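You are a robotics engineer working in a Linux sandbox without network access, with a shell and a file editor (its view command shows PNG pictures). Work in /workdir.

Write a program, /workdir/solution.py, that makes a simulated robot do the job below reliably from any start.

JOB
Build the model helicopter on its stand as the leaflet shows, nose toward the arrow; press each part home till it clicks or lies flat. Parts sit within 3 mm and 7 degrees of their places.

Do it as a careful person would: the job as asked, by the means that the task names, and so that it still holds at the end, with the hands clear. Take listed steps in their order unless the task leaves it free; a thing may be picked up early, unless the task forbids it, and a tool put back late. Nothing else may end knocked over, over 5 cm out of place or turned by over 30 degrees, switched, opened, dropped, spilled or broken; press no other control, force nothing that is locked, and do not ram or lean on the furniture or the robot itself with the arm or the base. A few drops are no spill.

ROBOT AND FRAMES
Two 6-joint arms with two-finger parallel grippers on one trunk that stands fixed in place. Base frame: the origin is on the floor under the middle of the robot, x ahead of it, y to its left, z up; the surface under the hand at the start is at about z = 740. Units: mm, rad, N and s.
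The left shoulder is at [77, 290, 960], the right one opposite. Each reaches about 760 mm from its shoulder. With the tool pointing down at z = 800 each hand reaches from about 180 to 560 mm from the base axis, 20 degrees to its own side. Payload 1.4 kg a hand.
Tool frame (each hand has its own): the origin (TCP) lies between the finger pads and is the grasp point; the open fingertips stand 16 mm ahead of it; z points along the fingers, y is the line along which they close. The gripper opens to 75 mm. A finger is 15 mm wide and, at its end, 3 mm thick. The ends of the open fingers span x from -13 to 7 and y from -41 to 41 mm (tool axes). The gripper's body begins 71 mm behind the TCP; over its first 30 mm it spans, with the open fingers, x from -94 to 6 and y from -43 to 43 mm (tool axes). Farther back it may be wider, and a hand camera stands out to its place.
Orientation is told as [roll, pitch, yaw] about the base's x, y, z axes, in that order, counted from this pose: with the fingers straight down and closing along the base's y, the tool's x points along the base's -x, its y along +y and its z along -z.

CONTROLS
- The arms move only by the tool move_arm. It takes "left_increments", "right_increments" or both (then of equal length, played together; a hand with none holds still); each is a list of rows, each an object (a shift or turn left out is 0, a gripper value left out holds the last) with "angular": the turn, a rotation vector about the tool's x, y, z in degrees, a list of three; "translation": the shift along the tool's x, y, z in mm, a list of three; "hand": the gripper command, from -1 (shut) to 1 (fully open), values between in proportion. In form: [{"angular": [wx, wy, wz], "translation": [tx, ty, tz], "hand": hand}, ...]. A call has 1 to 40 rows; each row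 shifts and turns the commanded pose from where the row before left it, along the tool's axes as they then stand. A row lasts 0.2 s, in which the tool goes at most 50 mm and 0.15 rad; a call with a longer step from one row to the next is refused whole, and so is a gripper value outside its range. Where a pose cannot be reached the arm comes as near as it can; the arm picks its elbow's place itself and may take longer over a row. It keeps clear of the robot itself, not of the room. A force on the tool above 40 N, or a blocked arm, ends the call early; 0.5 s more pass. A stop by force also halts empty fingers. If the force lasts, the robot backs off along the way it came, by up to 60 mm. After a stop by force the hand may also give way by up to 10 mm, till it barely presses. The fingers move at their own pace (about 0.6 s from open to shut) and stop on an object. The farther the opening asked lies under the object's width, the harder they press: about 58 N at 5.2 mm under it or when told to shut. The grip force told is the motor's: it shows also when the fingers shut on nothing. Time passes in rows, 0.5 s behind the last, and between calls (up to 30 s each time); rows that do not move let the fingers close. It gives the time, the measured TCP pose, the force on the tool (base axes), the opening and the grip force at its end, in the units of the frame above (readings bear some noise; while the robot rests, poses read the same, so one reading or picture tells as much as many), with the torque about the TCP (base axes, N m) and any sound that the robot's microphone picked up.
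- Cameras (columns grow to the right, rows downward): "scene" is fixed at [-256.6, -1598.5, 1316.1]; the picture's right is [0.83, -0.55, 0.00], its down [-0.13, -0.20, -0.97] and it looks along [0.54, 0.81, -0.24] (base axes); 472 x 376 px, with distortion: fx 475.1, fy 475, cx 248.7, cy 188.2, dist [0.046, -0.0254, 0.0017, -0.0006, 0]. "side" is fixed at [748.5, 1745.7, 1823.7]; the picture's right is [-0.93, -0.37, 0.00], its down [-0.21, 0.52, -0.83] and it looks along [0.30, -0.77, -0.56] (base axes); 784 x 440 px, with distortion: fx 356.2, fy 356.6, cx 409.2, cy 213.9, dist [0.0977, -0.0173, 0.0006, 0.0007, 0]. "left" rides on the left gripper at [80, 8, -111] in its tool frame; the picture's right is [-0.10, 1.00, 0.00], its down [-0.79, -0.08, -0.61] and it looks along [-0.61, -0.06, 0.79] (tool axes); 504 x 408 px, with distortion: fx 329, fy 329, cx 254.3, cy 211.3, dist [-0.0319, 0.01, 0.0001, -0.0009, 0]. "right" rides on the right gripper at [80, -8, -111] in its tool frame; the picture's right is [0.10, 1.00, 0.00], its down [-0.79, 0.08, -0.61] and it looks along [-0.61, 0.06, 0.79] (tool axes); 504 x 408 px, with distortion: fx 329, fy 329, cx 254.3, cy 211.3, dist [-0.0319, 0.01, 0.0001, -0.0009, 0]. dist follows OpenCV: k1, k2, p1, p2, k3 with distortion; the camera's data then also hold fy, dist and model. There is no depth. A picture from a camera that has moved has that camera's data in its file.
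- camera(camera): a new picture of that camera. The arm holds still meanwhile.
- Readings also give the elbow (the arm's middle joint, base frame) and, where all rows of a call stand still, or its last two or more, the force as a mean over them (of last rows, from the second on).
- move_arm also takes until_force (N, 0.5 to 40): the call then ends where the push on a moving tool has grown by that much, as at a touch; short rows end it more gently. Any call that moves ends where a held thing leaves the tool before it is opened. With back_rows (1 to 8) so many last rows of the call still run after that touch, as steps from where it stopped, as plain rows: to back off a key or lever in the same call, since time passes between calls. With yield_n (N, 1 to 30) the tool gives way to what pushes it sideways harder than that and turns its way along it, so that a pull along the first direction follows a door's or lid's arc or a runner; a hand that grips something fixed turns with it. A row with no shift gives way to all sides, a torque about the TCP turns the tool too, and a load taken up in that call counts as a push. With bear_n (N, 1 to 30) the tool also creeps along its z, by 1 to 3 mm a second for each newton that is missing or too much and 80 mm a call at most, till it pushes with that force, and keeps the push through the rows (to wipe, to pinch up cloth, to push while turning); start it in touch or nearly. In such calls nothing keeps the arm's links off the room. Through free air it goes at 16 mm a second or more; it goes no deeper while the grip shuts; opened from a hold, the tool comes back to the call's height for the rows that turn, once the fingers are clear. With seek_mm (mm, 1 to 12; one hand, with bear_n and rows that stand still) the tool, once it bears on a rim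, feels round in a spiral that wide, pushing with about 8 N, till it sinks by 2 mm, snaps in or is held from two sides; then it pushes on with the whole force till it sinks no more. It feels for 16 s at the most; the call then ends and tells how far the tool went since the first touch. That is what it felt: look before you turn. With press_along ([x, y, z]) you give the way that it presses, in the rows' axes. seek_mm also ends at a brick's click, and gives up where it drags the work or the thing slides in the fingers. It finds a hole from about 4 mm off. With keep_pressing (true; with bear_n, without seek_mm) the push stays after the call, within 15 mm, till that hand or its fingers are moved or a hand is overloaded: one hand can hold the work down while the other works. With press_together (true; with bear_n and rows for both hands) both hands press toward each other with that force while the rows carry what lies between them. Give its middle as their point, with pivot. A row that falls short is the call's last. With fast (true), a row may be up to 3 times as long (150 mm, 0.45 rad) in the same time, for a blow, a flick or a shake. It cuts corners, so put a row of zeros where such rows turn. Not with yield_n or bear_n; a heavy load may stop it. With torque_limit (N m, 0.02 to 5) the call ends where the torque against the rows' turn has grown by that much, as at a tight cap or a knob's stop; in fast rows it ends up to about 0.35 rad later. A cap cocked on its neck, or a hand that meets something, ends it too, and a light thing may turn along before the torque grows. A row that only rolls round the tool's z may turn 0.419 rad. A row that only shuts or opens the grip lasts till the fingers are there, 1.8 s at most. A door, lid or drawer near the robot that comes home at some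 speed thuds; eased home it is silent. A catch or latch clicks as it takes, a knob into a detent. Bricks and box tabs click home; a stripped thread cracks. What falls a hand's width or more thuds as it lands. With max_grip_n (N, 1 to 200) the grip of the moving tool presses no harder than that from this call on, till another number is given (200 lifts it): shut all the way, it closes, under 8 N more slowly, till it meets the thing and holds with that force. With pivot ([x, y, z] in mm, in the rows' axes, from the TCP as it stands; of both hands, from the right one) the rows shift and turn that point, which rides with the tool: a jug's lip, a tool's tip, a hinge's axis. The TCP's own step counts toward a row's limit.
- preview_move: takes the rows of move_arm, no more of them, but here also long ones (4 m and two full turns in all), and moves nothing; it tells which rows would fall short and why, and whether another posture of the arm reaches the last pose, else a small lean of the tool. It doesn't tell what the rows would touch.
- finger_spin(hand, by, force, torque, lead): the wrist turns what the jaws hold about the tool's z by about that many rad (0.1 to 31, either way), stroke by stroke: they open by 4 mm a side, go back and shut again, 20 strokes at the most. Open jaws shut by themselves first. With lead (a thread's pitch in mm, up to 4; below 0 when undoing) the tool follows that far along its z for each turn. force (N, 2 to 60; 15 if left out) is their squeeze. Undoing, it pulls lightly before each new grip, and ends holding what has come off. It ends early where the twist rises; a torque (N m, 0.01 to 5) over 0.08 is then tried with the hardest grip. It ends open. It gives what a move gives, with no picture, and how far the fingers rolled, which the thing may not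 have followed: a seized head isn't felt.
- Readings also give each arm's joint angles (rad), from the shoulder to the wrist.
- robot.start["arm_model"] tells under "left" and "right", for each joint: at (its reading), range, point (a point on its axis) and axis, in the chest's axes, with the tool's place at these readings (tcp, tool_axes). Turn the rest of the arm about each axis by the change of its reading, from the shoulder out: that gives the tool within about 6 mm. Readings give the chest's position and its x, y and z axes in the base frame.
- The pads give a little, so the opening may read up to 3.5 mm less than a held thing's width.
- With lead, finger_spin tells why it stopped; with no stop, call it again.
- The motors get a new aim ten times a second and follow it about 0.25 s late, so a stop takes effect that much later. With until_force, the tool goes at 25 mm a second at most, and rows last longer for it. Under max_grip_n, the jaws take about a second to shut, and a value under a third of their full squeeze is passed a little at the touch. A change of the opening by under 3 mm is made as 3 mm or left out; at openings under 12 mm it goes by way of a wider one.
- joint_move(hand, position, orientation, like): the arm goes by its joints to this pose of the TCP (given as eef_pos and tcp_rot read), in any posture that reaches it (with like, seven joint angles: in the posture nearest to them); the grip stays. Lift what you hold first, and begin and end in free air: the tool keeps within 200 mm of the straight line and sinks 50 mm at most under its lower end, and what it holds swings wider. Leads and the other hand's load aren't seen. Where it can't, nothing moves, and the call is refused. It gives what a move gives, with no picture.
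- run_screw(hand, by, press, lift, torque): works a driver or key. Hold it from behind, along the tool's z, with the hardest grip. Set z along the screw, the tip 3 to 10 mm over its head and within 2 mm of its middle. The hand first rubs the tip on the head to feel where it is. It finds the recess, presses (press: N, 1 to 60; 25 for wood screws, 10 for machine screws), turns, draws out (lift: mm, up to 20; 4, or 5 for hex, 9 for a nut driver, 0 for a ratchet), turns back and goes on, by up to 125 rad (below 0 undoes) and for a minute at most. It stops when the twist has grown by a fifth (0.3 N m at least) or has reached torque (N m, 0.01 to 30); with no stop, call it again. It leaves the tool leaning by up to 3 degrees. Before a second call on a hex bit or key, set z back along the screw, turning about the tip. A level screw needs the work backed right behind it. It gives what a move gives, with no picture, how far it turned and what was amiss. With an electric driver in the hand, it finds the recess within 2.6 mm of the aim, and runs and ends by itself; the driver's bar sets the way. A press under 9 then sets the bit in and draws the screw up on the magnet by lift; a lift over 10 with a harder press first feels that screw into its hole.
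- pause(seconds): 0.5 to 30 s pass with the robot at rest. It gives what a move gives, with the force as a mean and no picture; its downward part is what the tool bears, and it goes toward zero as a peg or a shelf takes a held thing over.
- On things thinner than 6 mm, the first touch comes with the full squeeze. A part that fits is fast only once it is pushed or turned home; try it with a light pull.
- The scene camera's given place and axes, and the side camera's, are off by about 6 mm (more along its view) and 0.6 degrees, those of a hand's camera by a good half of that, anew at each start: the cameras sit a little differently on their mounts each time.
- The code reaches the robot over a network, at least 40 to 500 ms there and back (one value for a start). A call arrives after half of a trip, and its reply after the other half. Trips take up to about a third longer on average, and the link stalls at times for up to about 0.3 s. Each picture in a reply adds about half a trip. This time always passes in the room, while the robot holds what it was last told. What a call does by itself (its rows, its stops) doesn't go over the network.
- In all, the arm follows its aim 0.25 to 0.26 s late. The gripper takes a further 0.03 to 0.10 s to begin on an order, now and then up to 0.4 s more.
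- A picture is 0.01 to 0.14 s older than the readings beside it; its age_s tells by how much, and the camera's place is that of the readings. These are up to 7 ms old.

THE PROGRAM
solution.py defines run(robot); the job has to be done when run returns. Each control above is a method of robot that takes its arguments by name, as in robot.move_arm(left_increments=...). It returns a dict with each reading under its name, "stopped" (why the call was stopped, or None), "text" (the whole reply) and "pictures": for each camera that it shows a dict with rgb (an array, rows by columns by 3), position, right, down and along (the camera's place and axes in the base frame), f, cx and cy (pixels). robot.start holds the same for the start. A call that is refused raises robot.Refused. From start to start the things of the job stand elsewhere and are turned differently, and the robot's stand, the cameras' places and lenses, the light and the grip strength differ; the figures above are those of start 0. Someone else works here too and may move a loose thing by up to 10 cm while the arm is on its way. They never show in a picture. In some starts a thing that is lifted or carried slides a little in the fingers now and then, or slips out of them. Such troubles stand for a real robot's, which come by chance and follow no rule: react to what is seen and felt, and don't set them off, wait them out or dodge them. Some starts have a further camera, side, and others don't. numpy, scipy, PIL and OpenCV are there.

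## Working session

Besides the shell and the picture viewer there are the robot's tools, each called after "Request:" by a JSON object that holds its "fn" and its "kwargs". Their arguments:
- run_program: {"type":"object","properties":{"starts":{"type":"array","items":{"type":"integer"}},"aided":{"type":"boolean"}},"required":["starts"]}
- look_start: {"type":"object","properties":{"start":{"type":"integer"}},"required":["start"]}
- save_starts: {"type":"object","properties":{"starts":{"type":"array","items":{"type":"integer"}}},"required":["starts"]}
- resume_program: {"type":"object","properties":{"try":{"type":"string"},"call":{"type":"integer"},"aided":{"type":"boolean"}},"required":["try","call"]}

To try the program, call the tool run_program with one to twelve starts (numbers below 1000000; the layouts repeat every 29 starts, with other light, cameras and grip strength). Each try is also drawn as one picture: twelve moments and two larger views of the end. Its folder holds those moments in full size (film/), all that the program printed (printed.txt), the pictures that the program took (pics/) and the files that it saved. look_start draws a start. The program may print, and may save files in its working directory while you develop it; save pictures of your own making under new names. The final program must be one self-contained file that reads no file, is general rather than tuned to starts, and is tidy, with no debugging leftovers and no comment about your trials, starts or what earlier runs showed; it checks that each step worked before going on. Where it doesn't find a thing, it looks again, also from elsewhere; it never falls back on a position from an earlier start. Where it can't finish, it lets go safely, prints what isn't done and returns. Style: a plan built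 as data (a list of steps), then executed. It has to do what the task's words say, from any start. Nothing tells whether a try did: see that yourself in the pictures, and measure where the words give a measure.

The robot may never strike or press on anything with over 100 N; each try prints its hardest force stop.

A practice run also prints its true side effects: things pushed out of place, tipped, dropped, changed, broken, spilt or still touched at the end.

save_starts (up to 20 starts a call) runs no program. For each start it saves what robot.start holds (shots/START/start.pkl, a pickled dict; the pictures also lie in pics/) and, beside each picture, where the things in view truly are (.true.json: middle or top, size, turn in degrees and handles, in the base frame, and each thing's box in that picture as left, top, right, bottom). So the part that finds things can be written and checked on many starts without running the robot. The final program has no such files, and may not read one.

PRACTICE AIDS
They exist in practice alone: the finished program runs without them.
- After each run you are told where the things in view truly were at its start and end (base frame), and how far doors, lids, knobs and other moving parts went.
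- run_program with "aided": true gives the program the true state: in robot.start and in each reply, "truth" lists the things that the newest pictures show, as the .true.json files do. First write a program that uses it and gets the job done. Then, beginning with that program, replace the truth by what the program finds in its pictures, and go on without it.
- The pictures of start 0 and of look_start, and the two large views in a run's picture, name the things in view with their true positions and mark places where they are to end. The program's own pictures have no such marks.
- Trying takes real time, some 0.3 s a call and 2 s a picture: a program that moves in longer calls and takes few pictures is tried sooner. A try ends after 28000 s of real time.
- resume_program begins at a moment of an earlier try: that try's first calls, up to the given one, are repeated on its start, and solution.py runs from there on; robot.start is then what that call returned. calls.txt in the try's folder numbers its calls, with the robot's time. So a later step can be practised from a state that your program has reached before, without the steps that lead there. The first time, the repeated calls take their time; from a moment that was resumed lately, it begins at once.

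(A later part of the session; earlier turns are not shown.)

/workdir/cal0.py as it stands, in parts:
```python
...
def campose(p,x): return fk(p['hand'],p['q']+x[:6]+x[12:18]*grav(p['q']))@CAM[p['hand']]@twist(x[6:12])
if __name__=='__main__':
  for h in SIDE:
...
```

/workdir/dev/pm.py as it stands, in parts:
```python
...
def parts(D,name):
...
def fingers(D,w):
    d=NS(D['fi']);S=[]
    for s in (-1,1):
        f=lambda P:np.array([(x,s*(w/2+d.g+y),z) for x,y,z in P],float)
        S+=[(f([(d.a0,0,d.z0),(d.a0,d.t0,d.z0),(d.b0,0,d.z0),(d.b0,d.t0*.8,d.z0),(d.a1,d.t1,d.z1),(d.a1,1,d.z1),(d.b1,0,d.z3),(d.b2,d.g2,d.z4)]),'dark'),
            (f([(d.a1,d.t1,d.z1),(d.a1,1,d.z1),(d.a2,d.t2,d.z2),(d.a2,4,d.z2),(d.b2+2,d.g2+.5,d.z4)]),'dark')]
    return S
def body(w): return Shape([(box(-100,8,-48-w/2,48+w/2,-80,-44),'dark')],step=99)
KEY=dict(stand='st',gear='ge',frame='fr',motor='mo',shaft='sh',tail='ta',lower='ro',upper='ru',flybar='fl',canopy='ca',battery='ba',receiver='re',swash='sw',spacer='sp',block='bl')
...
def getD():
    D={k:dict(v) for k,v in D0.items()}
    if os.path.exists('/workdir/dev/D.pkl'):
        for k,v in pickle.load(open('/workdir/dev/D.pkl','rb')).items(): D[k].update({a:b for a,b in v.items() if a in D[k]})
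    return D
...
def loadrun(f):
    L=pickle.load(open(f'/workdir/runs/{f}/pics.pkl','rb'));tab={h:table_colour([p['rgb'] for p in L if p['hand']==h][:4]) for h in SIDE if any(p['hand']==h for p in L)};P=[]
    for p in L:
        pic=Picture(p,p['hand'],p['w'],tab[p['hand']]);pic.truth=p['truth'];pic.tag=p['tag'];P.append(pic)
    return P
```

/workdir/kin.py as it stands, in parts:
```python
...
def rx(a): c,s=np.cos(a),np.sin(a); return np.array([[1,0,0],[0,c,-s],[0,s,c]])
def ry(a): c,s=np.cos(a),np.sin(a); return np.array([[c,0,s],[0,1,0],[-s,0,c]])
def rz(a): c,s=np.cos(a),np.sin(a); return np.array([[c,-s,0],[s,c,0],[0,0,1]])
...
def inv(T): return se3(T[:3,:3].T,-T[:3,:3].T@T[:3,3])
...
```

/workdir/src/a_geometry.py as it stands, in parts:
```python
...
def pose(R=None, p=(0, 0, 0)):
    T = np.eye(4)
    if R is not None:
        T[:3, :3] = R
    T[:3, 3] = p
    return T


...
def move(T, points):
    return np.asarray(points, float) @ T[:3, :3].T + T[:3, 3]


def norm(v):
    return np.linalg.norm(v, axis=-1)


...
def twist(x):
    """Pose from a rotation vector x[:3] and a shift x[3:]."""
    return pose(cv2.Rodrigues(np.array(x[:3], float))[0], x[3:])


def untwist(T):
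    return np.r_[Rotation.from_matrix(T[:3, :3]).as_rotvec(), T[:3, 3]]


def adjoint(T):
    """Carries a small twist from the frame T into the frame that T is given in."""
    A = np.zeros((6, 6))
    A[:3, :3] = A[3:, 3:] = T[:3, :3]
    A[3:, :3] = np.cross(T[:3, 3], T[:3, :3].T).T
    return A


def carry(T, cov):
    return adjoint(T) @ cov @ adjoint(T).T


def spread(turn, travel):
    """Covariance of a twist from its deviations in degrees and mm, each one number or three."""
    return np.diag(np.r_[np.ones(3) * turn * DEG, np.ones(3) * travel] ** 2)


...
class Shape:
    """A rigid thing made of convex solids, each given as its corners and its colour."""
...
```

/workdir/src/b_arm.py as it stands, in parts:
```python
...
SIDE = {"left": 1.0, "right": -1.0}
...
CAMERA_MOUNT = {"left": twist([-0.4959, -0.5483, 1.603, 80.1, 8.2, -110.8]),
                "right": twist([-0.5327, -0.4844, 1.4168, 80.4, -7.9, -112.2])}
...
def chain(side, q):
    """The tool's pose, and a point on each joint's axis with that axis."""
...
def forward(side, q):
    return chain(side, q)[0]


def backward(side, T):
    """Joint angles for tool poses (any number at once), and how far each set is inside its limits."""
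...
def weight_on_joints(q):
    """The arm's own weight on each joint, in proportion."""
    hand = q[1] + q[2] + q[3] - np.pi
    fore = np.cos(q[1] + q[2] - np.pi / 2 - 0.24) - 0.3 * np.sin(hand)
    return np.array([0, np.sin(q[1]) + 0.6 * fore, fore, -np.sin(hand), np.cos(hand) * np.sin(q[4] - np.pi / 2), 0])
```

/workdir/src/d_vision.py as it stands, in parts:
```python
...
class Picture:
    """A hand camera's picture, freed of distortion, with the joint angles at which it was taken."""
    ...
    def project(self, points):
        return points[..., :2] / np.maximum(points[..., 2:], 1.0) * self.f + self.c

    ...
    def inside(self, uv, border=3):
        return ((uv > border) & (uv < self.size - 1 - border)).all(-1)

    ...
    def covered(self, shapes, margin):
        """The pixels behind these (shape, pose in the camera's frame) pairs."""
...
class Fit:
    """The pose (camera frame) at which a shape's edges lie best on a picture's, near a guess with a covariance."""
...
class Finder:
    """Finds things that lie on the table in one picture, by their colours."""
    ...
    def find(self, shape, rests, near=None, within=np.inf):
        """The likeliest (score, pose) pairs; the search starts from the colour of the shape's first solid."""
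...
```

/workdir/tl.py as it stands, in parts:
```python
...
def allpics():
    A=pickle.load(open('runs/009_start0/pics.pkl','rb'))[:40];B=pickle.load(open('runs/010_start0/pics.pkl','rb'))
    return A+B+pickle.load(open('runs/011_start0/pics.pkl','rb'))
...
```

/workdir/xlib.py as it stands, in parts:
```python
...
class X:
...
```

View /workdir/v/a.png

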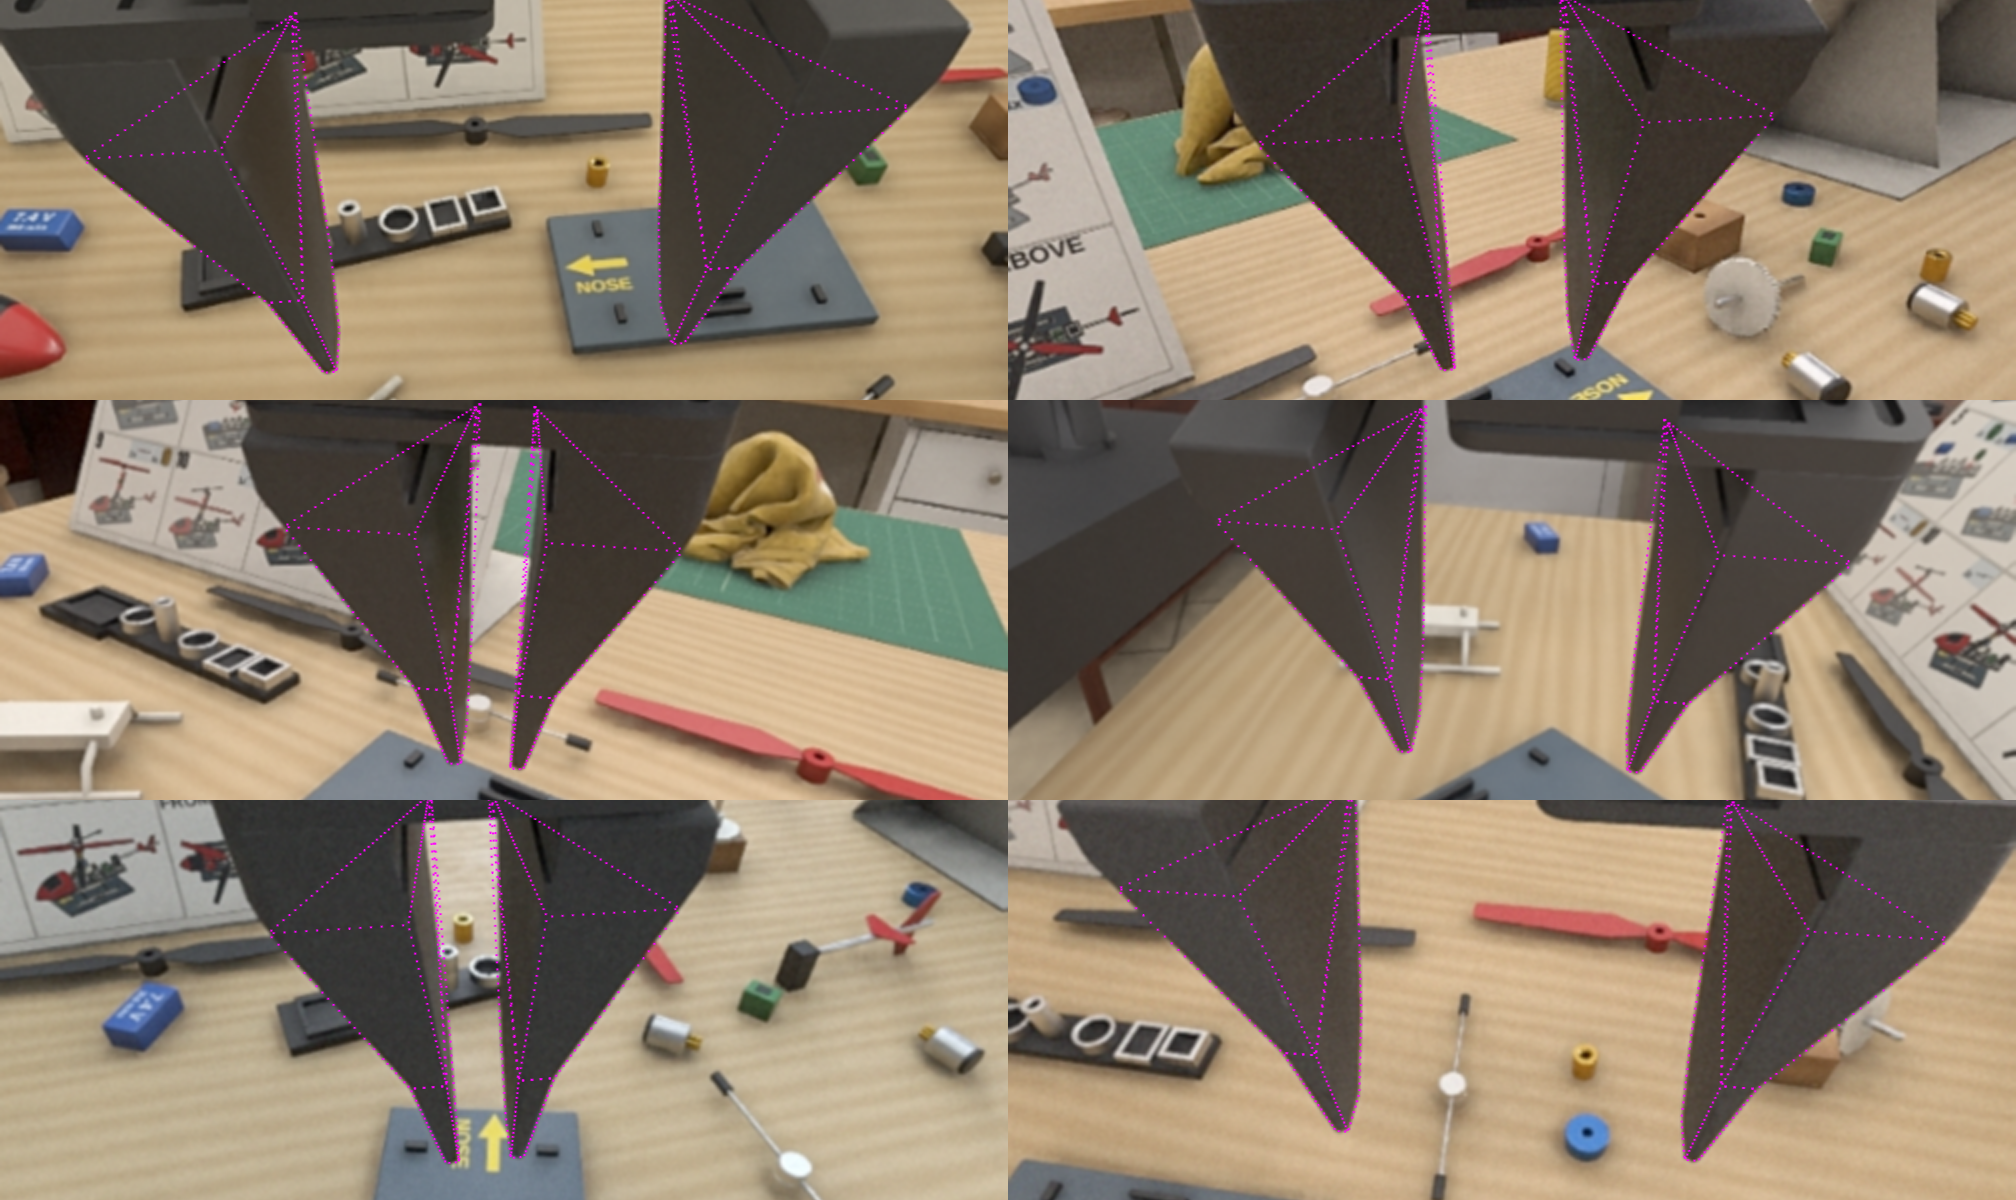

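```bash
cd /workdir; cat > src/e_calibration.py <<'E'
from d_vision import *
# ---------------------------------------------------------------- where the hands truly are

JOINT_DOUBT = np.r_[np.full(6, 1.8), np.full(6, 1.0)] * DEG
MOUNT_DOUBT = spread(0.35, [2.5, 2.5, 4.5])
PICTURE_DOUBT = spread(0.12, 0.4)


class Landmark:
    """A thing at rest on the table, for as long as it stays where it is."""

    def __init__(self, T):
        self.T, self.column = T, None

    def freedom(self):
        """Its own twists for a turn about the vertical and for shifts along x and y."""
        R = self.T[:3, :3]
        return np.array([np.r_[R[2], 0, 0, 0], np.r_[0, 0, 0, R[0]], np.r_[0, 0, 0, R[1]]]).T


class Calibration:
    """Joint offsets, sag and camera mount of both arms, solved together with the landmarks' places."""

    def __init__(self):
        self.errors = {side: np.zeros(12) for side in SIDE}
        self.mount = dict(CAMERA_MOUNT)
        self.columns = {side: 18 * i + np.arange(18) for i, side in enumerate(SIDE)}
        self.prior = np.diag(np.tile(np.r_[JOINT_DOUBT ** -2, 1 / np.diag(MOUNT_DOUBT)], 2))
        self.cov, self.landmarks, self.sightings = np.linalg.inv(self.prior), [], []

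    def true_joints(self, side, q):
        return q + self.errors[side][:6] + self.errors[side][6:] * weight_on_joints(q)

    def tool(self, side, q):
        return forward(side, self.true_joints(side, q))

    def camera(self, picture):
        return self.tool(picture.side, picture.q) @ self.mount[picture.side]

    def reading(self, side, T):
        """The joint readings at which the tool truly has the pose T."""
        q = backward(side, T)[0]
        return 2 * q - self.true_joints(side, 2 * q - self.true_joints(side, q))

    def predict(self, side, q, landmark):
        """The pose in the camera's frame of a landmark (None: the fingers), and its derivatives."""
        J = np.zeros((6, 36 + 3 * len(self.landmarks)))
        seen = inv(self.mount[side])
        if landmark:
            T, points, axes = chain(side, self.true_joints(side, q))
            seen = seen @ inv(T) @ landmark.T
            joints = -adjoint(inv(landmark.T)) @ np.c_[axes, np.cross(points, axes)].T
            J[:, self.columns[side][:12]] = np.c_[joints, joints * weight_on_joints(q)]
            if landmark.column:
                J[:, landmark.column:landmark.column + 3] = landmark.freedom()
        J[:, self.columns[side][12:]] = -adjoint(inv(seen))
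        return seen, J

    def expect(self, picture, landmark):
        """The pose that this picture should show, with its covariance."""
        seen, J = self.predict(picture.side, picture.q, landmark)
        return seen, J @ self.cov @ J.T + carry(inv(seen), PICTURE_DOUBT) * (1 if landmark else 0.1)

    def add(self, picture, landmark, fit, radius):
        if landmark and not landmark.column:
            landmark.column = len(self.cov)
            self.landmarks.append(landmark)
            self.cov = np.pad(self.cov, (0, 3))
        cov = np.linalg.inv(fit.info + np.linalg.inv(spread(20, 50)))
        depth = np.r_[0, 0, 0, inv(fit.T)[:3, 3]] * (0.15 / radius)
        doubt = np.outer(depth, depth) + spread(12 / radius, 0.1) + carry(inv(fit.T), PICTURE_DOUBT) * bool(landmark)
        self.sightings.append((picture.side, picture.q, landmark, inv(fit.T), cov @ fit.pull, np.linalg.inv(cov + doubt)))

    def solve(self, rounds=2):
        for _ in range(rounds):
            H = np.pad(self.prior, (0, 3 * len(self.landmarks))) + 1e-4 * np.eye(len(self.cov))
            now = [np.r_[self.errors[s], untwist(inv(CAMERA_MOUNT[s]) @ self.mount[s])] for s in SIDE]
            g = np.pad(self.prior @ np.concatenate(now), (0, 3 * len(self.landmarks)))
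            for side, q, landmark, back, offset, weight in self.sightings:
                seen, J = self.predict(side, q, landmark)
                miss = untwist(back @ seen) - offset
                doubt = np.linalg.inv(weight) + J @ self.cov @ J.T
                trust = J.T @ weight / (1 + miss @ np.linalg.solve(doubt, miss) / 15)
                H += trust @ J
                g += trust @ miss
            self.cov = np.linalg.inv(H)
            step = -self.cov @ g
            for side, k in self.columns.items():
                self.errors[side] = self.errors[side] + step[k[:12]]
                self.mount[side] = self.mount[side] @ twist(step[k[12:]])
            for mark in self.landmarks:
                mark.T = mark.T @ twist(mark.freedom() @ step[mark.column:mark.column + 3])
E
cat > dev/det.py <<'E'
from pm import *
from e_calibration import *
import time
D=getD();S={n:Shape(parts(D,n)) for n in KEY}
def rest(shape,R):
    return pose(R,(0,0,TABLE-(shape.vertices@R.T)[:,2].min()))
I=np.eye(3);F=2*np.pi
RESTS=dict(stand=[(I,F)],gear=[(I,F/2)],frame=[(I,F)],motor=[(ry(np.pi/2),F)],shaft=[(ry(105*DEG),F),(I,0)],tail=[(I,F),(rx(np.pi/2),F),(rx(-np.pi/2),F)],lower=[(I,F/2)],upper=[(I,F/2)],flybar=[(I,F/2)],canopy=[(I,F)],battery=[(I,F/2)],receiver=[(I,F/2)],swash=[(I,0)],spacer=[(I,0)],block=[(I,F/2)])
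RESTS={n:[(rest(S[n],R),p) for R,p in v] for n,v in RESTS.items()}
RESTS['shaft'][1][0][2,3]=745.5
def hand(w): return Shape(fingers(D,w)+body(w).pieces,99)
def hidden(cal,p):
    T=inv(cal.mount[p.side]);m=p.covered([(Shape(fingers(D,p.opening),99),T)],3)
    v=int(p.project(move(T,[5,0,-46]))[1]);m[v:]=True;return m
def calib(P):
    cal=Calibration();st=None
    for p in P:
        T,cov=cal.expect(p,None);f=Fit(p,Shape(fingers(D,p.opening)),T,cov,[(body(p.opening),T,0)],True)
        if p.tag!='survey' and f.quality>.5: cal.add(p,None,f,200);cal.solve()
    for p in sorted(P,key=lambda p:p.tag!='stand'):
        if p.tag!='stand': continue
        oth=[(hand(p.opening),inv(cal.mount[p.side]),1)]
        if st is None:
            c=Finder(p,cal.camera(p),hidden(cal,p)).find(S['stand'],RESTS['stand']);st=Landmark(c[0][1]);print('stand',c[0][0],st.T[:3,3])
            T=inv(cal.camera(p))@st.T;cov=spread([3,3,3],[5,5,8])
        else: T,cov=cal.expect(p,st)
        f=Fit(p,S['stand'],T,cov,oth);e=untwist(inv(T)@f.T)
        if f.quality>.5: cal.add(p,st,f,100);cal.solve(3)
        print(p.side,'q %.2f'%f.quality,int(f.seen),e[:3]/DEG,e[3:],np.sqrt(np.diag(cov))/([DEG]*3+[1]*3))
    return cal,st
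def report(cal):
    for h in SIDE: print(h,cal.errors[h]/DEG,untwist(inv(CAMERA_MOUNT[h])@cal.mount[h])/([DEG]*3+[1]*3))
if __name__=='__main__':
  for run in sys.argv[1:]:
    P=loadrun(run);t=time.time();cal,st=calib(P);report(cal);print(st.T[:3,3],[t['centre'] for t in P[0].truth if 'stand' in t['name']],time.time()-t)
    for side,q,l,back,off,W in cal.sightings:
        if l: seen,_=cal.predict(side,q,l);m=untwist(back@seen)-off;print(side,m[:3]/DEG,m[3:],'%.1f'%(m@W@m))
E
cd dev; python3 det.py 012_start0 012_start2
```

```text
stand 0.8321063768672847 [471.75 -18.65 739.5 ]
left q 0.77 491 [-1.04 -1.31  0.73] [-3.87 -0.22  3.39] [3. 3. 3. 5. 5. 8.]
left q 0.78 477 [-0.07 -0.06 -0.08] [1.09 0.22 0.38] [0.35 0.34 0.23 1.34 1.83 1.87]
left q 0.86 537 [-0.2  -0.17  0.04] [ 0.99  0.93 -1.51] [0.28 0.35 0.19 1.27 1.3  1.36]
left q 0.83 541 [0.08 0.1  0.14] [-0.44  1.65 -0.62] [0.26 0.32 0.18 1.35 1.18 1.05]
left q 0.80 535 [0.11 0.03 0.13] [-0.97  1.32  0.69] [0.37 0.3  0.17 1.36 1.22 1.04]
left q 0.78 541 [-0.07 -0.17 -0.03] [1.25 0.4  0.16] [0.29 0.21 0.15 1.08 1.04 0.98]
right q 0.77 456 [ 1.71  3.05 -0.25] [-12.37  -0.55   9.52] [ 3.41  2.14  3.08 22.58 24.53 21.85]
right q 0.74 461 [ 0.    0.05 -0.13] [0.97 0.19 0.27] [0.37 0.26 0.23 1.28 1.75 1.7 ]
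right q 0.72 526 [-0.09  0.14 -0.06] [-0.47  1.26 -0.36] [0.34 0.33 0.21 1.87 1.59 1.43]
right q 0.80 541 [-0.02  0.09  0.01] [-0.44  1.18 -0.65] [0.27 0.2  0.17 1.11 1.2  1.07]
right q 0.81 551 [0.21 0.2  0.02] [-0.69  0.75  0.32] [0.26 0.23 0.16 1.17 1.06 0.87]
right q 0.79 567 [ 0.08  0.13 -0.03] [-0.11  0.67  0.18] [0.23 0.19 0.15 1.   0.95 0.81]
left [ 1.36 -0.6  -0.1  -0.66  1.73 -0.07  0.    0.5   0.08  1.08 -0.26  0.  ] [ 0.02  0.24 -0.21  0.63  0.04  0.06]
right [-0.45  0.79 -0.32  2.34  2.19  0.12  0.   -0.19 -0.01  0.46 -0.56  0.  ] [ 0.23 -0.05  0.17  1.84 -2.62  5.46]
[473.21 -17.59 739.5 ] [[475.0, -10.0, 749.0]] 1.1004962921142578
left [-0.18 -0.13  0.07] [0.97 0.7  0.38] 3.3
left [-0.05 -0.08  0.14] [ 0.2   0.99 -0.5 ] 2.6
left [0.12 0.25 0.09] [-0.82  0.02  0.65] 2.9
left [-0.05  0.11  0.  ] [-0.41 -0.75  0.62] 1.8
left [-0.02  0.08 -0.03] [ 0.52 -0.4  -0.5 ] 1.5
left [0.1  0.23 0.1 ] [-0.76 -0.01 -0.32] 1.7
right [-0.21  0.08 -0.08] [ 0.1   0.89 -0.05] 2.6
right [-0.02  0.12  0.05] [-0.86  0.63 -0.51] 2.7
right [ 0.12 -0.01 -0.  ] [ 0.21 -0.23  0.34] 0.8
right [ 0.1  -0.26 -0.12] [ 0.   -0.22  0.63] 2.2
right [-0.11 -0.18 -0.12] [ 0.53 -0.38 -0.01] 1.1
right [ 0.01 -0.21 -0.05] [ 0.12 -0.29 -0.18] 1.1
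stand 0.8451255953678611 [376.3   89.88 739.5 ]
left q 0.68 517 [ 3.62 -0.11 -1.25] [ 1.96  0.72 -1.95] [3. 3. 3. 5. 5. 8.]
left q 0.59 436 [ 2.41 -0.21  0.56] [4.12 1.09 1.48] [0.99 0.58 0.27 3.9  1.5  1.81]
left q 0.78 577 [0.4  0.28 0.27] [ 1.12 -0.94 -0.3 ] [0.41 0.27 0.19 1.15 1.49 1.34]
left q 0.75 562 [ 0.09  0.47 -0.06] [-1.03 -1.05 -1.27] [0.28 0.24 0.18 1.03 1.07 0.84]
left q 0.60 472 [-0.38  0.07  0.15] [ 0.45 -0.15  1.09] [0.54 0.33 0.18 1.36 1.27 0.95]
left q 0.68 495 [ 0.05  0.37 -0.13] [-0.15 -0.35 -0.61] [0.25 0.2  0.16 0.93 0.98 0.73]
right q 0.72 568 [1.11 2.11 3.27] [-15.23  23.58  -2.09] [ 1.91  3.54  3.16 24.92 19.92 21.7 ]
right q 0.79 562 [ 0.02 -0.18 -0.25] [1.84 0.3  0.64] [0.27 0.32 0.24 1.78 1.19 1.66]
right q 0.78 544 [-0.07 -0.08 -0.27] [ 1.22 -0.62 -0.13] [0.26 0.27 0.2  1.27 1.33 1.31]
right q 0.80 531 [ 0.08  0.26 -0.07] [-0.77 -0.69  1.57] [0.26 0.26 0.17 1.28 1.34 1.2 ]
right q 0.77 498 [ 0.06 -0.03 -0.13] [ 0.2  -0.12  1.19] [0.22 0.24 0.17 0.98 1.1  0.99]
right q 0.80 496 [-0.01 -0.18 -0.05] [ 0.73 -0.68 -0.49] [0.21 0.22 0.15 1.   1.03 0.82]
left [-0.41 -0.65 -0.52 -3.86 -0.53  2.7   0.    0.85 -0.28  0.98 -0.1   0.  ] [-0.26  0.01 -0.26 -0.45 -3.55  5.69]
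right [-1.65 -0.08 -0.23 -2.25  0.73  0.8   0.   -0.03  0.05  0.74 -0.41  0.  ] [-0.12  0.11 -0.21  3.13  0.2  -0.47]
[407.11  73.29 739.5 ] [[385.0, 79.0, 749.0]] 0.8742504119873047
left [0.49 0.61 0.25] [ 0.41 -0.53  0.61] 14.9
left [-0.86  0.09 -0.08] [ 0.37 -0.39 -1.61] 6.0
left [-0.03  0.01 -0.1 ] [-0.77 -0.09  0.18] 1.2
left [-0.24 -0.42  0.11] [0.63 0.65 0.69] 5.0
left [ 0.07 -0.07 -0.11] [-0.11 -0.41 -0.27] 0.8
left [ 0.19 -1.1   0.06] [0.48 0.45 0.13] 13.6
right [ 0.06 -0.09 -0.35] [0.7  0.03 0.36] 3.3
right [-0.    0.08 -0.02] [-0.05 -0.55  0.56] 1.1
right [0.07 0.1  0.15] [-0.58 -0.1   0.61] 2.1
right [-0.27 -0.34 -0.01] [ 0.73  0.12 -1.25] 5.9
right [-0.14 -0.13  0.09] [ 0.18 -0.07 -0.82] 2.4
right [-0.33  0.38 -0.05] [-0.67  0.5   0.64] 4.9
```

```bash
cd /workdir/dev; cat > det2.py <<'E'
from det import *
import io,contextlib
def detect(P,cal,verbose=False):
    C=[]
    for i,p in enumerate(P):
        if p.tag!='survey': continue
        F=Finder(p,cal.camera(p),hidden(cal,p))
        for n in KEY:
            if n=='stand': continue
            for sc,T in F.find(S[n],RESTS[n]):
                if sc>.35: C.append((sc,n,T,i))
    return C
if __name__=='__main__':
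  for run in sys.argv[1:]:
    P=loadrun(run)
    with contextlib.redirect_stdout(io.StringIO()): cal,st=calib(P)
    t=time.time();C=detect(P,cal);print(run,time.time()-t)
    TR={(NAME[t['name']],tuple(t['centre'])):t for p in P for t in p.truth if t['name'] in NAME}
    for n in KEY:
        if n=='stand': continue
        good,bad={},[]
        for sc,m,T,i in sorted(C,key=lambda c:-c[0]):
            if m!=n: continue
            c=move(T,S[n].middle);k=[k for k in TR if k[0]==n and norm(c[:2]-k[1][:2])<40]
            if k:
                g=good.setdefault(k[0],{})
                g.setdefault(i,'%.2f'%sc)
            else: bad.append('%.2f@%d(%d,%d)'%(sc,i,c[0],c[1]))
        print(' ',n,[list(g.values()) for g in good.values()],'BAD',bad[:3])
E
python3 det2.py 012_start0 012_start2 012_start20
```

```text
012_start0 52.75173306465149
  gear [['0.97', '0.92', '0.68']] BAD ['0.71@18(537,-505)', '0.70@19(501,-517)', '0.68@17(565,-495)']
  frame [['0.82', '0.77', '0.54', '0.46', '0.40']] BAD ['0.59@6(534,164)', '0.59@6(535,164)', '0.54@6(536,136)']
  motor [['0.72', '0.66', '0.63', '0.60'], ['0.72', '0.64', '0.64']] BAD ['0.63@2(437,-98)', '0.62@14(431,61)', '0.55@14(431,-98)']
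  shaft [['0.87', '0.81', '0.79']] BAD ['0.86@7(388,196)', '0.84@2(394,180)', '0.81@2(398,177)']
  tail [['0.65', '0.63', '0.61', '0.51']] BAD ['0.48@4(680,146)', '0.45@3(660,77)', '0.45@5(664,144)']
  lower [['0.91', '0.78', '0.70']] BAD ['0.78@16(625,76)', '0.72@16(641,218)', '0.67@16(622,49)']
  upper [['0.74', '0.70', '0.63']] BAD ['0.67@15(652,-75)', '0.66@16(659,-74)', '0.64@15(653,-91)']
  flybar [['0.81', '0.72', '0.69', '0.69']] BAD ['0.65@3(670,180)', '0.64@3(673,168)', '0.64@3(675,147)']
  canopy [['0.57', '0.52', '0.52', '0.46']] BAD ['0.78@17(851,-474)', '0.72@17(851,-455)', '0.70@17(829,-467)']
  battery [['0.48', '0.45', '0.45']] BAD ['0.47@19(280,-206)', '0.47@14(288,-208)', '0.46@19(269,-216)']
  receiver [['0.80', '0.75', '0.72', '0.71', '0.70', '0.55']] BAD ['0.60@17(857,-150)', '0.55@17(852,-345)', '0.53@17(852,-344)']
  swash [['0.65', '0.64']] BAD ['0.43@2(569,423)', '0.41@6(563,405)', '0.39@5(565,405)']
  spacer [['0.68', '0.63', '0.60', '0.41']] BAD []
  block [['0.86', '0.82', '0.56']] BAD ['0.38@16(647,-190)', '0.38@17(801,-524)', '0.38@17(800,-524)']
012_start2 48.25532269477844
  gear [['0.96', '0.95']] BAD ['0.74@2(354,272)', '0.72@19(418,-720)', '0.66@19(419,-743)']
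  frame [['0.76', '0.72', '0.71', '0.51']] BAD ['0.57@6(554,190)', '0.46@17(630,-456)', '0.46@17(630,-456)']
  motor [['0.69', '0.60', '0.54'], ['0.66', '0.58', '0.55']] BAD ['0.61@7(544,137)', '0.57@4(556,142)', '0.54@15(537,-248)']
  shaft [['0.82', '0.82', '0.81', '0.73', '0.61', '0.58']] BAD ['0.82@2(378,268)', '0.80@19(548,-471)', '0.79@19(547,-470)']
  tail [['0.70', '0.69', '0.64']] BAD ['0.53@15(655,-397)', '0.52@15(635,-431)', '0.51@15(658,-393)']
  lower [['0.89', '0.74', '0.70', '0.64', '0.37']] BAD ['0.68@4(654,261)', '0.65@4(651,241)', '0.64@4(654,274)']
  upper [['0.74', '0.69', '0.68', '0.53', '0.40']] BAD ['0.72@15(664,-54)', '0.70@15(667,-38)', '0.69@15(666,-71)']
  flybar [['0.80', '0.70', '0.66', '0.58', '0.50']] BAD ['0.64@3(696,197)', '0.62@16(700,82)', '0.61@16(700,81)']
  canopy [['0.57', '0.51', '0.36']] BAD ['0.81@17(854,-426)', '0.77@4(842,-414)', '0.71@4(831,-403)']
  battery [] BAD ['0.47@19(298,-202)', '0.45@19(285,-210)', '0.43@14(301,-196)']
  receiver [['0.69', '0.68']] BAD []
  swash [['0.63', '0.55']] BAD []
  spacer [['0.64', '0.63', '0.56', '0.53', '0.50']] BAD []
  block [['0.78', '0.75', '0.64', '0.55', '0.41']] BAD ['0.45@17(627,-231)', '0.42@17(630,-222)', '0.42@18(628,-210)']
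012_start20 44.43178701400757
  gear [['0.94', '0.92', '0.90', '0.57']] BAD ['0.77@19(477,-703)', '0.71@4(743,144)', '0.68@19(479,-711)']
  frame [['0.81', '0.76', '0.76', '0.53', '0.44']] BAD ['0.44@4(728,217)', '0.44@17(685,-434)', '0.43@14(393,43)']
  motor [['0.69', '0.68', '0.67', '0.67', '0.65'], ['0.60', '0.60', '0.51', '0.36']] BAD ['0.54@14(579,-436)', '0.54@6(727,522)', '0.54@6(728,523)']
  shaft [['0.72', '0.69', '0.62']] BAD ['0.84@3(440,277)', '0.82@3(433,277)', '0.79@3(453,277)']
  tail [['0.81', '0.69', '0.63', '0.49']] BAD ['0.54@16(577,-92)', '0.52@18(572,-136)', '0.46@5(723,343)']
  lower [['0.82', '0.76', '0.73']] BAD ['0.66@16(681,181)', '0.65@4(679,198)', '0.64@5(671,297)']
  upper [['0.87', '0.73', '0.54']] BAD ['0.74@16(720,-113)', '0.62@16(631,-107)', '0.61@15(630,-109)']
  flybar [['0.77', '0.74', '0.71', '0.67']] BAD ['0.66@4(734,153)', '0.65@6(723,408)', '0.64@6(724,420)']
  canopy [['0.50', '0.44']] BAD ['0.54@16(630,-108)', '0.53@16(617,-107)', '0.51@15(619,-107)']
  battery [['0.71', '0.64', '0.41']] BAD ['0.45@17(626,-365)', '0.43@18(621,-363)', '0.43@17(610,-361)']
  receiver [['0.71', '0.70', '0.67', '0.62', '0.58', '0.50']] BAD []
  swash [['0.62', '0.61', '0.60']] BAD ['0.62@16(634,237)', '0.61@15(634,231)', '0.56@15(616,242)']
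  spacer [['0.65', '0.61', '0.57', '0.51']] BAD ['0.51@19(354,-741)']
  block [['0.40', '0.35']] BAD ['0.40@6(386,539)', '0.39@6(390,551)', '0.37@6(408,556)']
```

```bash
cd /workdir/dev; cat > scene.py <<'E'
"""truth-assisted labelling of runs: calibration + landmarks for every part"""
from det import *
import io,contextlib
def truth_things(P):
    return {(NAME[t['name']],tuple(t['centre'])):t for p in P for t in p.truth if t['name'] in NAME and t['centre'][2]!=750}
def label(P):
    with contextlib.redirect_stdout(io.StringIO()): cal,st=calib(P)
    TR=truth_things(P);M={}
    k=[k for k in TR if k[0]=='stand'][0];M[k]=st;G=pose(rz(np.arctan2(st.T[1,0],st.T[0,0])),[*st.T[:2,3],0])@inv(pose(rz(TR[k]['yaw']*DEG),[*k[1][:2],0]))
    order=sorted(range(len(P)),key=lambda i:P[i].tag not in('survey','stand'));fits={}
    for rnd in (0,1):
      if rnd: cal.sightings=[s for s in cal.sightings if s[2] is None]
      for i in order:
        p=P[i];here=[(NAME[t['name']],tuple(t['centre'])) for t in p.truth if t['name'] in NAME and t['centre'][2]!=750];F=None
        for k in here:
            n=k[0];X=move(inv(cal.camera(p)),move(G,k[1]));uv=p.project(X)
            if not(40<X[2]<480 and p.inside(uv,-60*(k in M)+8) and uv[1]<260): continue
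            if k not in M:
                F=F or Finder(p,cal.camera(p),hidden(cal,p));t=TR[k];c=move(G,k[1])
                if n in('motor','shaft','tail'):
                    cs=[(sc,T) for sc,T in F.find(S[n],RESTS[n],c,30) if norm((move(T,S[n].middle)-c)[:2])<20 and sc>.5 and (T[2,2]>.9)==(t['tilt']<5)]
                    if not cs: continue
                    T=cs[0][1]
                else: T=G@pose(rz(t['yaw']*DEG),[*k[1][:2],740])
                L=Landmark(T);T,cov=cal.expect(p,L);cov=cov+L.freedom()@np.diag([2/S[n].radius+.01,3,3])**2@L.freedom().T
            else: L=M[k];T,cov=cal.expect(p,L);cov=cov+L.freedom()@np.diag([.3/S[n].radius,.5,.5])**2@L.freedom().T
            oth=[(hand(p.opening),inv(cal.mount[p.side]),1)]+[(S[j[0]],inv(cal.camera(p))@M[j].T,0) for j in here if j in M and j!=k and norm(M[j].T[:3,3]-L.T[:3,3])<200]
            f=Fit(p,S[n],T,cov,oth)
            if f.quality>.45 and f.seen>10:
                if k not in M: M[k]=L;d=L.freedom().T@untwist(inv(T)@f.T);L.T=L.T@twist(L.freedom()@d)
                cal.add(p,L,f,S[n].radius)
                if rnd: fits[i,k]=f
        cal.solve(1)
      cal.solve(3)
    return cal,M,fits
if __name__=='__main__':
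    for run in sys.argv[1:]:
        P=loadrun(run)
        if run=='012_start0':
            import tl;os.chdir('/workdir');tab={h:[p.table for p in P if p.side==h][0] for h in SIDE}
            for i,p in enumerate(tl.allpics()):
                if p['tag']=='grip' or i==20: continue
                pic=Picture(p,p['hand'],p['w'],tab[p['hand']]);pic.truth=p['truth'];pic.tag='x';P.append(pic)
        t=time.time();cal,M,fits=label(P);report(cal);print(run,time.time()-t,len(fits))
        for k,L in M.items(): print('  ',k[0],(move(L.T,S[k[0]].middle)-k[1])[:2],np.median([f.quality for (i,j),f in fits.items() if j==k]).round(2),end=';')
        print();pickle.dump((P,cal,M,fits),open(f'/workdir/dev/{run}.pkl','wb'))
E
(python3 scene.py 012_start0 > o0.txt 2>&1 &) ; python3 scene.py 012_start1 012_start2 012_start20; sleep 30; cat o0.txt
```

```text
left [ 1.15 -0.62 -0.83 -1.14  0.24 -1.36  0.    0.25  0.6   0.83 -0.53  0.  ] [-0.2   0.19 -0.5   0.9   0.39  5.2 ]
right [-0.41 -1.98 -0.21  0.04  1.58 -0.65  0.    0.9   1.23  0.81 -1.18  0.  ] [-0.04 -0.53  0.25 -0.85  0.85  4.09]
012_start1 19.5097496509552 102
   stand [ 2.09 -8.12] 0.83;   gear [ 5.83 -5.09] 0.71;   motor [-3.28 -8.66] 0.78;   tail [ 3.59 -3.9 ] 0.52;   lower [ 5.27 -3.75] 0.71;   frame [ 6.5  -8.15] 0.88;   motor [-0.65 -8.25] 0.78;   shaft [-2.39 -8.26] 0.53;   flybar [  2.26 -24.18] 0.52;   block [-3.36 -7.79] 0.89;   upper [ 2.37 87.48] 0.47;   battery [ 9.99 -7.6 ] 0.92;   canopy [ 7.47 -2.6 ] nan;   spacer [-3.86 -9.4 ] 0.9;   receiver [-3.49 -9.49] 0.9;   swash [ -4.1  -10.08] 0.96;
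left [ 1.   -1.81  0.81 -3.88 -0.37  4.66  0.    0.87 -0.27  1.42 -0.91  0.  ] [-0.26 -0.03 -0.25 -0.34 -3.54  5.68]
right [-1.16 -3.71  1.8  -2.76  0.69  0.72  0.    1.39  0.83  0.83 -1.58  0.  ] [-0.18  0.09 -0.21  3.17  0.09 -0.52]
012_start2 16.49454402923584 87
   stand [ 11.47 -10.2 ] 0.78;   gear [14.65 -8.46] 0.7;   flybar [  8.46 -11.51] 0.68;   lower [ 13.25 -15.68] 0.79;   spacer [ 11.35 -12.3 ] 0.79;   upper [ 6.51 -7.32] 0.65;   frame [ 13.76 -13.82] 0.73;   motor [  8.42 -12.14] 0.59;   motor [ 10.12 -11.81] 0.63;   canopy [ 15.38 -14.03] 0.93;   battery [27.9  -6.76] nan;   swash [ 6.7 -9.3] 0.88;   block [  6.36 -14.03] nan;   receiver [ 2.26 -6.63] nan;   shaft [  6.87 -12.63] 0.58;   tail [  5.44 -15.07] nan;
left [-0.94 -2.13  1.1  -2.41 -1.29  1.05  0.    0.88  0.19  1.01 -0.75  0.  ] [-0.4   0.13 -0.23 -3.81 -1.1   5.3 ]
right [ 1.09 -2.61  0.23 -2.97  1.66  0.52  0.    1.13  0.63  0.56 -1.88  0.  ] [-0.09  0.09 -0.1  -2.18  2.41  3.01]
012_start20 15.26684284210205 80
   stand [8.14 0.68] 0.79;   gear [6.27 1.21] 0.74;   motor [12.67 -2.11] 0.68;   flybar [10.32 -0.73] 0.8;   lower [5.68 6.47] nan;   spacer [-72.9   52.26] 0.49;   frame [9.87 3.77] 0.85;   motor [4.29 7.6 ] 0.59;   receiver [11.75  2.68] nan;   battery [7.17 1.78] 0.85;   upper [11.18  5.54] nan;   shaft [8.89 7.84] 0.75;   swash [10.7   4.87] 0.96;   tail [13.23  2.61] nan;   block [11.17  5.46] nan;   canopy [1.34 1.16] 0.88;
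left [ 1.47 -1.47  0.51 -0.49  1.6   0.01  0.    0.7   0.15  0.99 -0.63  0.  ] [ 0.02  0.29 -0.23  0.48  0.08 -0.04]
right [-0.19  0.04 -0.56  2.5   2.03  0.29  0.    0.21  0.43  1.11 -0.79  0.  ] [ 0.28 -0.09  0.21  1.94 -2.5   5.41]
012_start0 61.32250189781189 326
   stand [-5.42 -6.77] 0.77;   gear [-1.56 -2.79] 0.8;   tail [-14.03  -6.83] 0.52;   canopy [ 2.69 -5.07] 0.9;   flybar [-6.06 -5.11] 0.81;   lower [ 14.57 -16.39] 0.48;   spacer [-4.44 -7.91] 0.82;   frame [-1.44 -6.63] 0.84;   receiver [-95.03 -62.11] 0.69;   upper [-14.53 -31.79] 0.49;   battery [ 2.13 -6.85] 0.81;   swash [-9.26 -3.77] 0.92;   block [-10.84 -10.36] 0.83;   motor [-12.64  -5.2 ] 0.5;   motor [-11.48  -7.82] 0.69;   shaft [-12.   -10.52] 0.58;   canopy [ 2.78 -5.97] 0.87;
numpy/_core/fromnumeric.py:3860: RuntimeWarning: Mean of empty slice.
  return _methods._mean(a, axis=axis, dtype=dtype,
numpy/_core/_methods.py:144: RuntimeWarning: invalid value encountered in scalar divide
  ret = ret.dtype.type(ret / rcount)
```

```bash
cd /workdir/dev; python3 - <<'E'
s=open('scene.py').read()
a=s.index("                if n in('motor','shaft','tail'):");b=s.index("                L=Landmark(T)")
s=s[:a]+"""                cs=[(sc,T) for sc,T in F.find(S[n],RESTS[n],c,30) if norm((move(T,S[n].middle)-c)[:2])<25 and sc>.42 and (T[2,2]>.9)==(t['tilt']<5)]
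                if not cs or uv[1]>215 or not p.inside(uv,40): continue
                T=cs[0][1]
"""+s[b:]
s=s.replace("        p=P[i];here=","        G=Gf();p=P[i];here=").replace("M[k]=st;G=pose(","M[k]=st;k0=k;Gf=lambda:pose(").replace("TR[k]['yaw']*DEG),[*k[1][:2],0]))","TR[k0]['yaw']*DEG),[*k0[1][:2],0]))")
s=s.replace("for rnd in (0,1):\n      if rnd: cal","for rnd in (0,0,1):\n      if 1: cal").replace("if s[2] is None]","if s[2] is None or (s[2] is st and not rnd)]").replace("        cal.solve(1)\n      cal.solve(3)","        if not rnd and p.tag!='x': cal.solve(1)\n      cal.solve(3)")
s=s.replace("np.median([f.quality for (i,j),f in fits.items() if j==k]).round(2)","np.median([f.quality for (i,j),f in fits.items() if j==k] or [0]).round(2)")
open('scene.py','w').write(s)
s=open('../src/e_calibration.py').read()
s=s.replace("self.errors = {side: np.zeros(12) for side in SIDE}","self.errors = dict.fromkeys(SIDE, USUAL_ERRORS)").replace("JOINT_DOUBT = np.r_[np.full(6, 1.8), np.full(6, 1.0)] * DEG","USUAL_ERRORS = np.r_[np.zeros(6), 0, 0.8, 0.4, 0.9, -1.0, 0] * DEG\nJOINT_DOUBT = np.r_[np.full(6, 1.8), np.full(6, 0.5)] * DEG").replace("np.r_[self.errors[s], untwist","np.r_[self.errors[s] - USUAL_ERRORS, untwist")
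open('../src/e_calibration.py','w').write(s)
E
(python3 scene.py 012_start0 > o0.txt 2>&1 &) ; python3 scene.py 012_start1 012_start2 012_start20; sleep 20; cat o0.txt
```

```text
left [ 1.05 -1.34 -0.2  -1.46  0.23 -1.37  0.    0.59  0.64  0.81 -0.85  0.  ] [-0.22  0.19 -0.5   0.88  0.36  5.16]
right [-0.25 -1.76  0.33  0.07  1.64 -0.61  0.    0.81  0.65  0.82 -1.22  0.  ] [-0.09 -0.57  0.26 -0.76  0.75  4.08]
012_start1 31.741461515426636 144
   stand [ 1.32 -6.86] 0.84;   tail [ 2.38 -2.94] 0.52;   gear [ 4.53 -4.37] 0.72;   motor [-1.31 -7.15] 0.78;   shaft [-2.29 -7.14] 0.55;   flybar [ 1.4  -8.11] 0.75;   lower [ 3.42 -8.83] 0.87;   upper [-1.11  4.11] 0.55;   frame [ 6.16 -7.3 ] 0.58;   spacer [-4.11 -9.04] 0.85;   motor [-3.68 -7.78] 0.76;   swash [-4.44 -9.37] 0.96;   receiver [-3.64 -8.3 ] 0.9;   block [-2.49 -8.78] 0.52;   canopy [ 7.02 -2.36] 0.93;
left [ 1.   -2.51  1.01 -4.06 -0.27  4.55  0.    1.15  0.19  1.22 -1.17  0.  ] [-0.33 -0.02 -0.24 -0.37 -3.67  5.66]
right [-0.99 -3.5   1.86 -2.63  0.42  0.88  0.    1.38  0.49  0.91 -1.82  0.  ] [-0.22 -0.05 -0.18  3.54  0.01 -0.55]
012_start2 26.176290035247803 120
   stand [10.19 -8.15] 0.77;   gear [13.51 -6.53] 0.74;   flybar [ 6.58 -8.97] 0.7;   spacer [  9.61 -10.38] 0.79;   frame [ 13.38 -10.38] 0.78;   motor [ 7.86 -9.36] 0.64;   lower [ 11.77 -12.81] 0.71;   upper [  6.86 -13.67] 0.62;   motor [ 15.54 -23.01] 0.46;   swash [ 5.07 -6.42] 0.9;   receiver [ 5.26 -9.44] 0.0;   shaft [ 3.27 -9.83] 0.6;   tail [  2.03 -12.13] 0.48;   block [  3.96 -10.98] 0.8;
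left [-1.2  -2.53  1.39 -2.6  -1.23  0.91  0.    0.97  0.4   0.91 -0.97  0.  ] [-0.4   0.1  -0.22 -3.73 -1.12  5.29]
right [ 1.29 -2.03  0.08 -3.12  1.6   0.53  0.    0.93  0.4   0.8  -1.69  0.  ] [-0.03  0.06 -0.08 -2.09  2.53  2.99]
012_start20 18.734053134918213 120
   stand [8.08 3.19] 0.77;   flybar [10.55  2.01] 0.81;   gear [5.73 3.34] 0.75;   motor [11.22  3.77] 0.84;   lower [5.91 7.95] 0.86;   spacer [9.53 6.85] 0.85;   frame [9.87 6.84] 0.86;   swash [12.84  5.8 ] 0.96;   motor [11.88  2.54] 0.73;   tail [13.93  4.19] 0.65;   upper [12.23  6.47] 0.58;   shaft [12.49  8.95] 0.68;   battery [5.57 5.31] 0.88;   receiver [15.31  1.72] 0.51;
left [ 1.49 -1.42  0.42 -0.53  1.59 -0.03  0.    0.64  0.29  0.88 -0.61  0.  ] [ 0.01  0.32 -0.23  0.4   0.06 -0.05]
right [-0.19 -0.07 -0.64  2.42  2.04  0.31  0.    0.23  0.66  0.95 -0.79  0.  ] [ 0.28 -0.06  0.2   1.87 -2.5   5.4 ]
012_start0 71.73922228813171 403
   stand [-5.49 -6.83] 0.77;   gear [-1.59 -2.87] 0.8;   flybar [-6.15 -5.18] 0.82;   spacer [-4.47 -7.99] 0.83;   frame [-1.5  -6.76] 0.84;   lower [-4.11 -8.67] 0.85;   upper [ -8.48 -10.3 ] 0.59;   battery [ 2.18 -6.95] 0.79;   receiver [-10.86 -11.29] 0.54;   tail [-9.15  1.07] 0.55;   swash [-9.34 -3.83] 0.92;   motor [-10.84  -5.13] 0.75;   block [-10.59 -10.13] 0.83;   shaft [-12.02 -10.44] 0.55;   motor [-9.87 -8.07] 0.65;   canopy [ 2.73 -5.17] 0.9;   canopy [ 0.27 -8.08] 0.59;
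```

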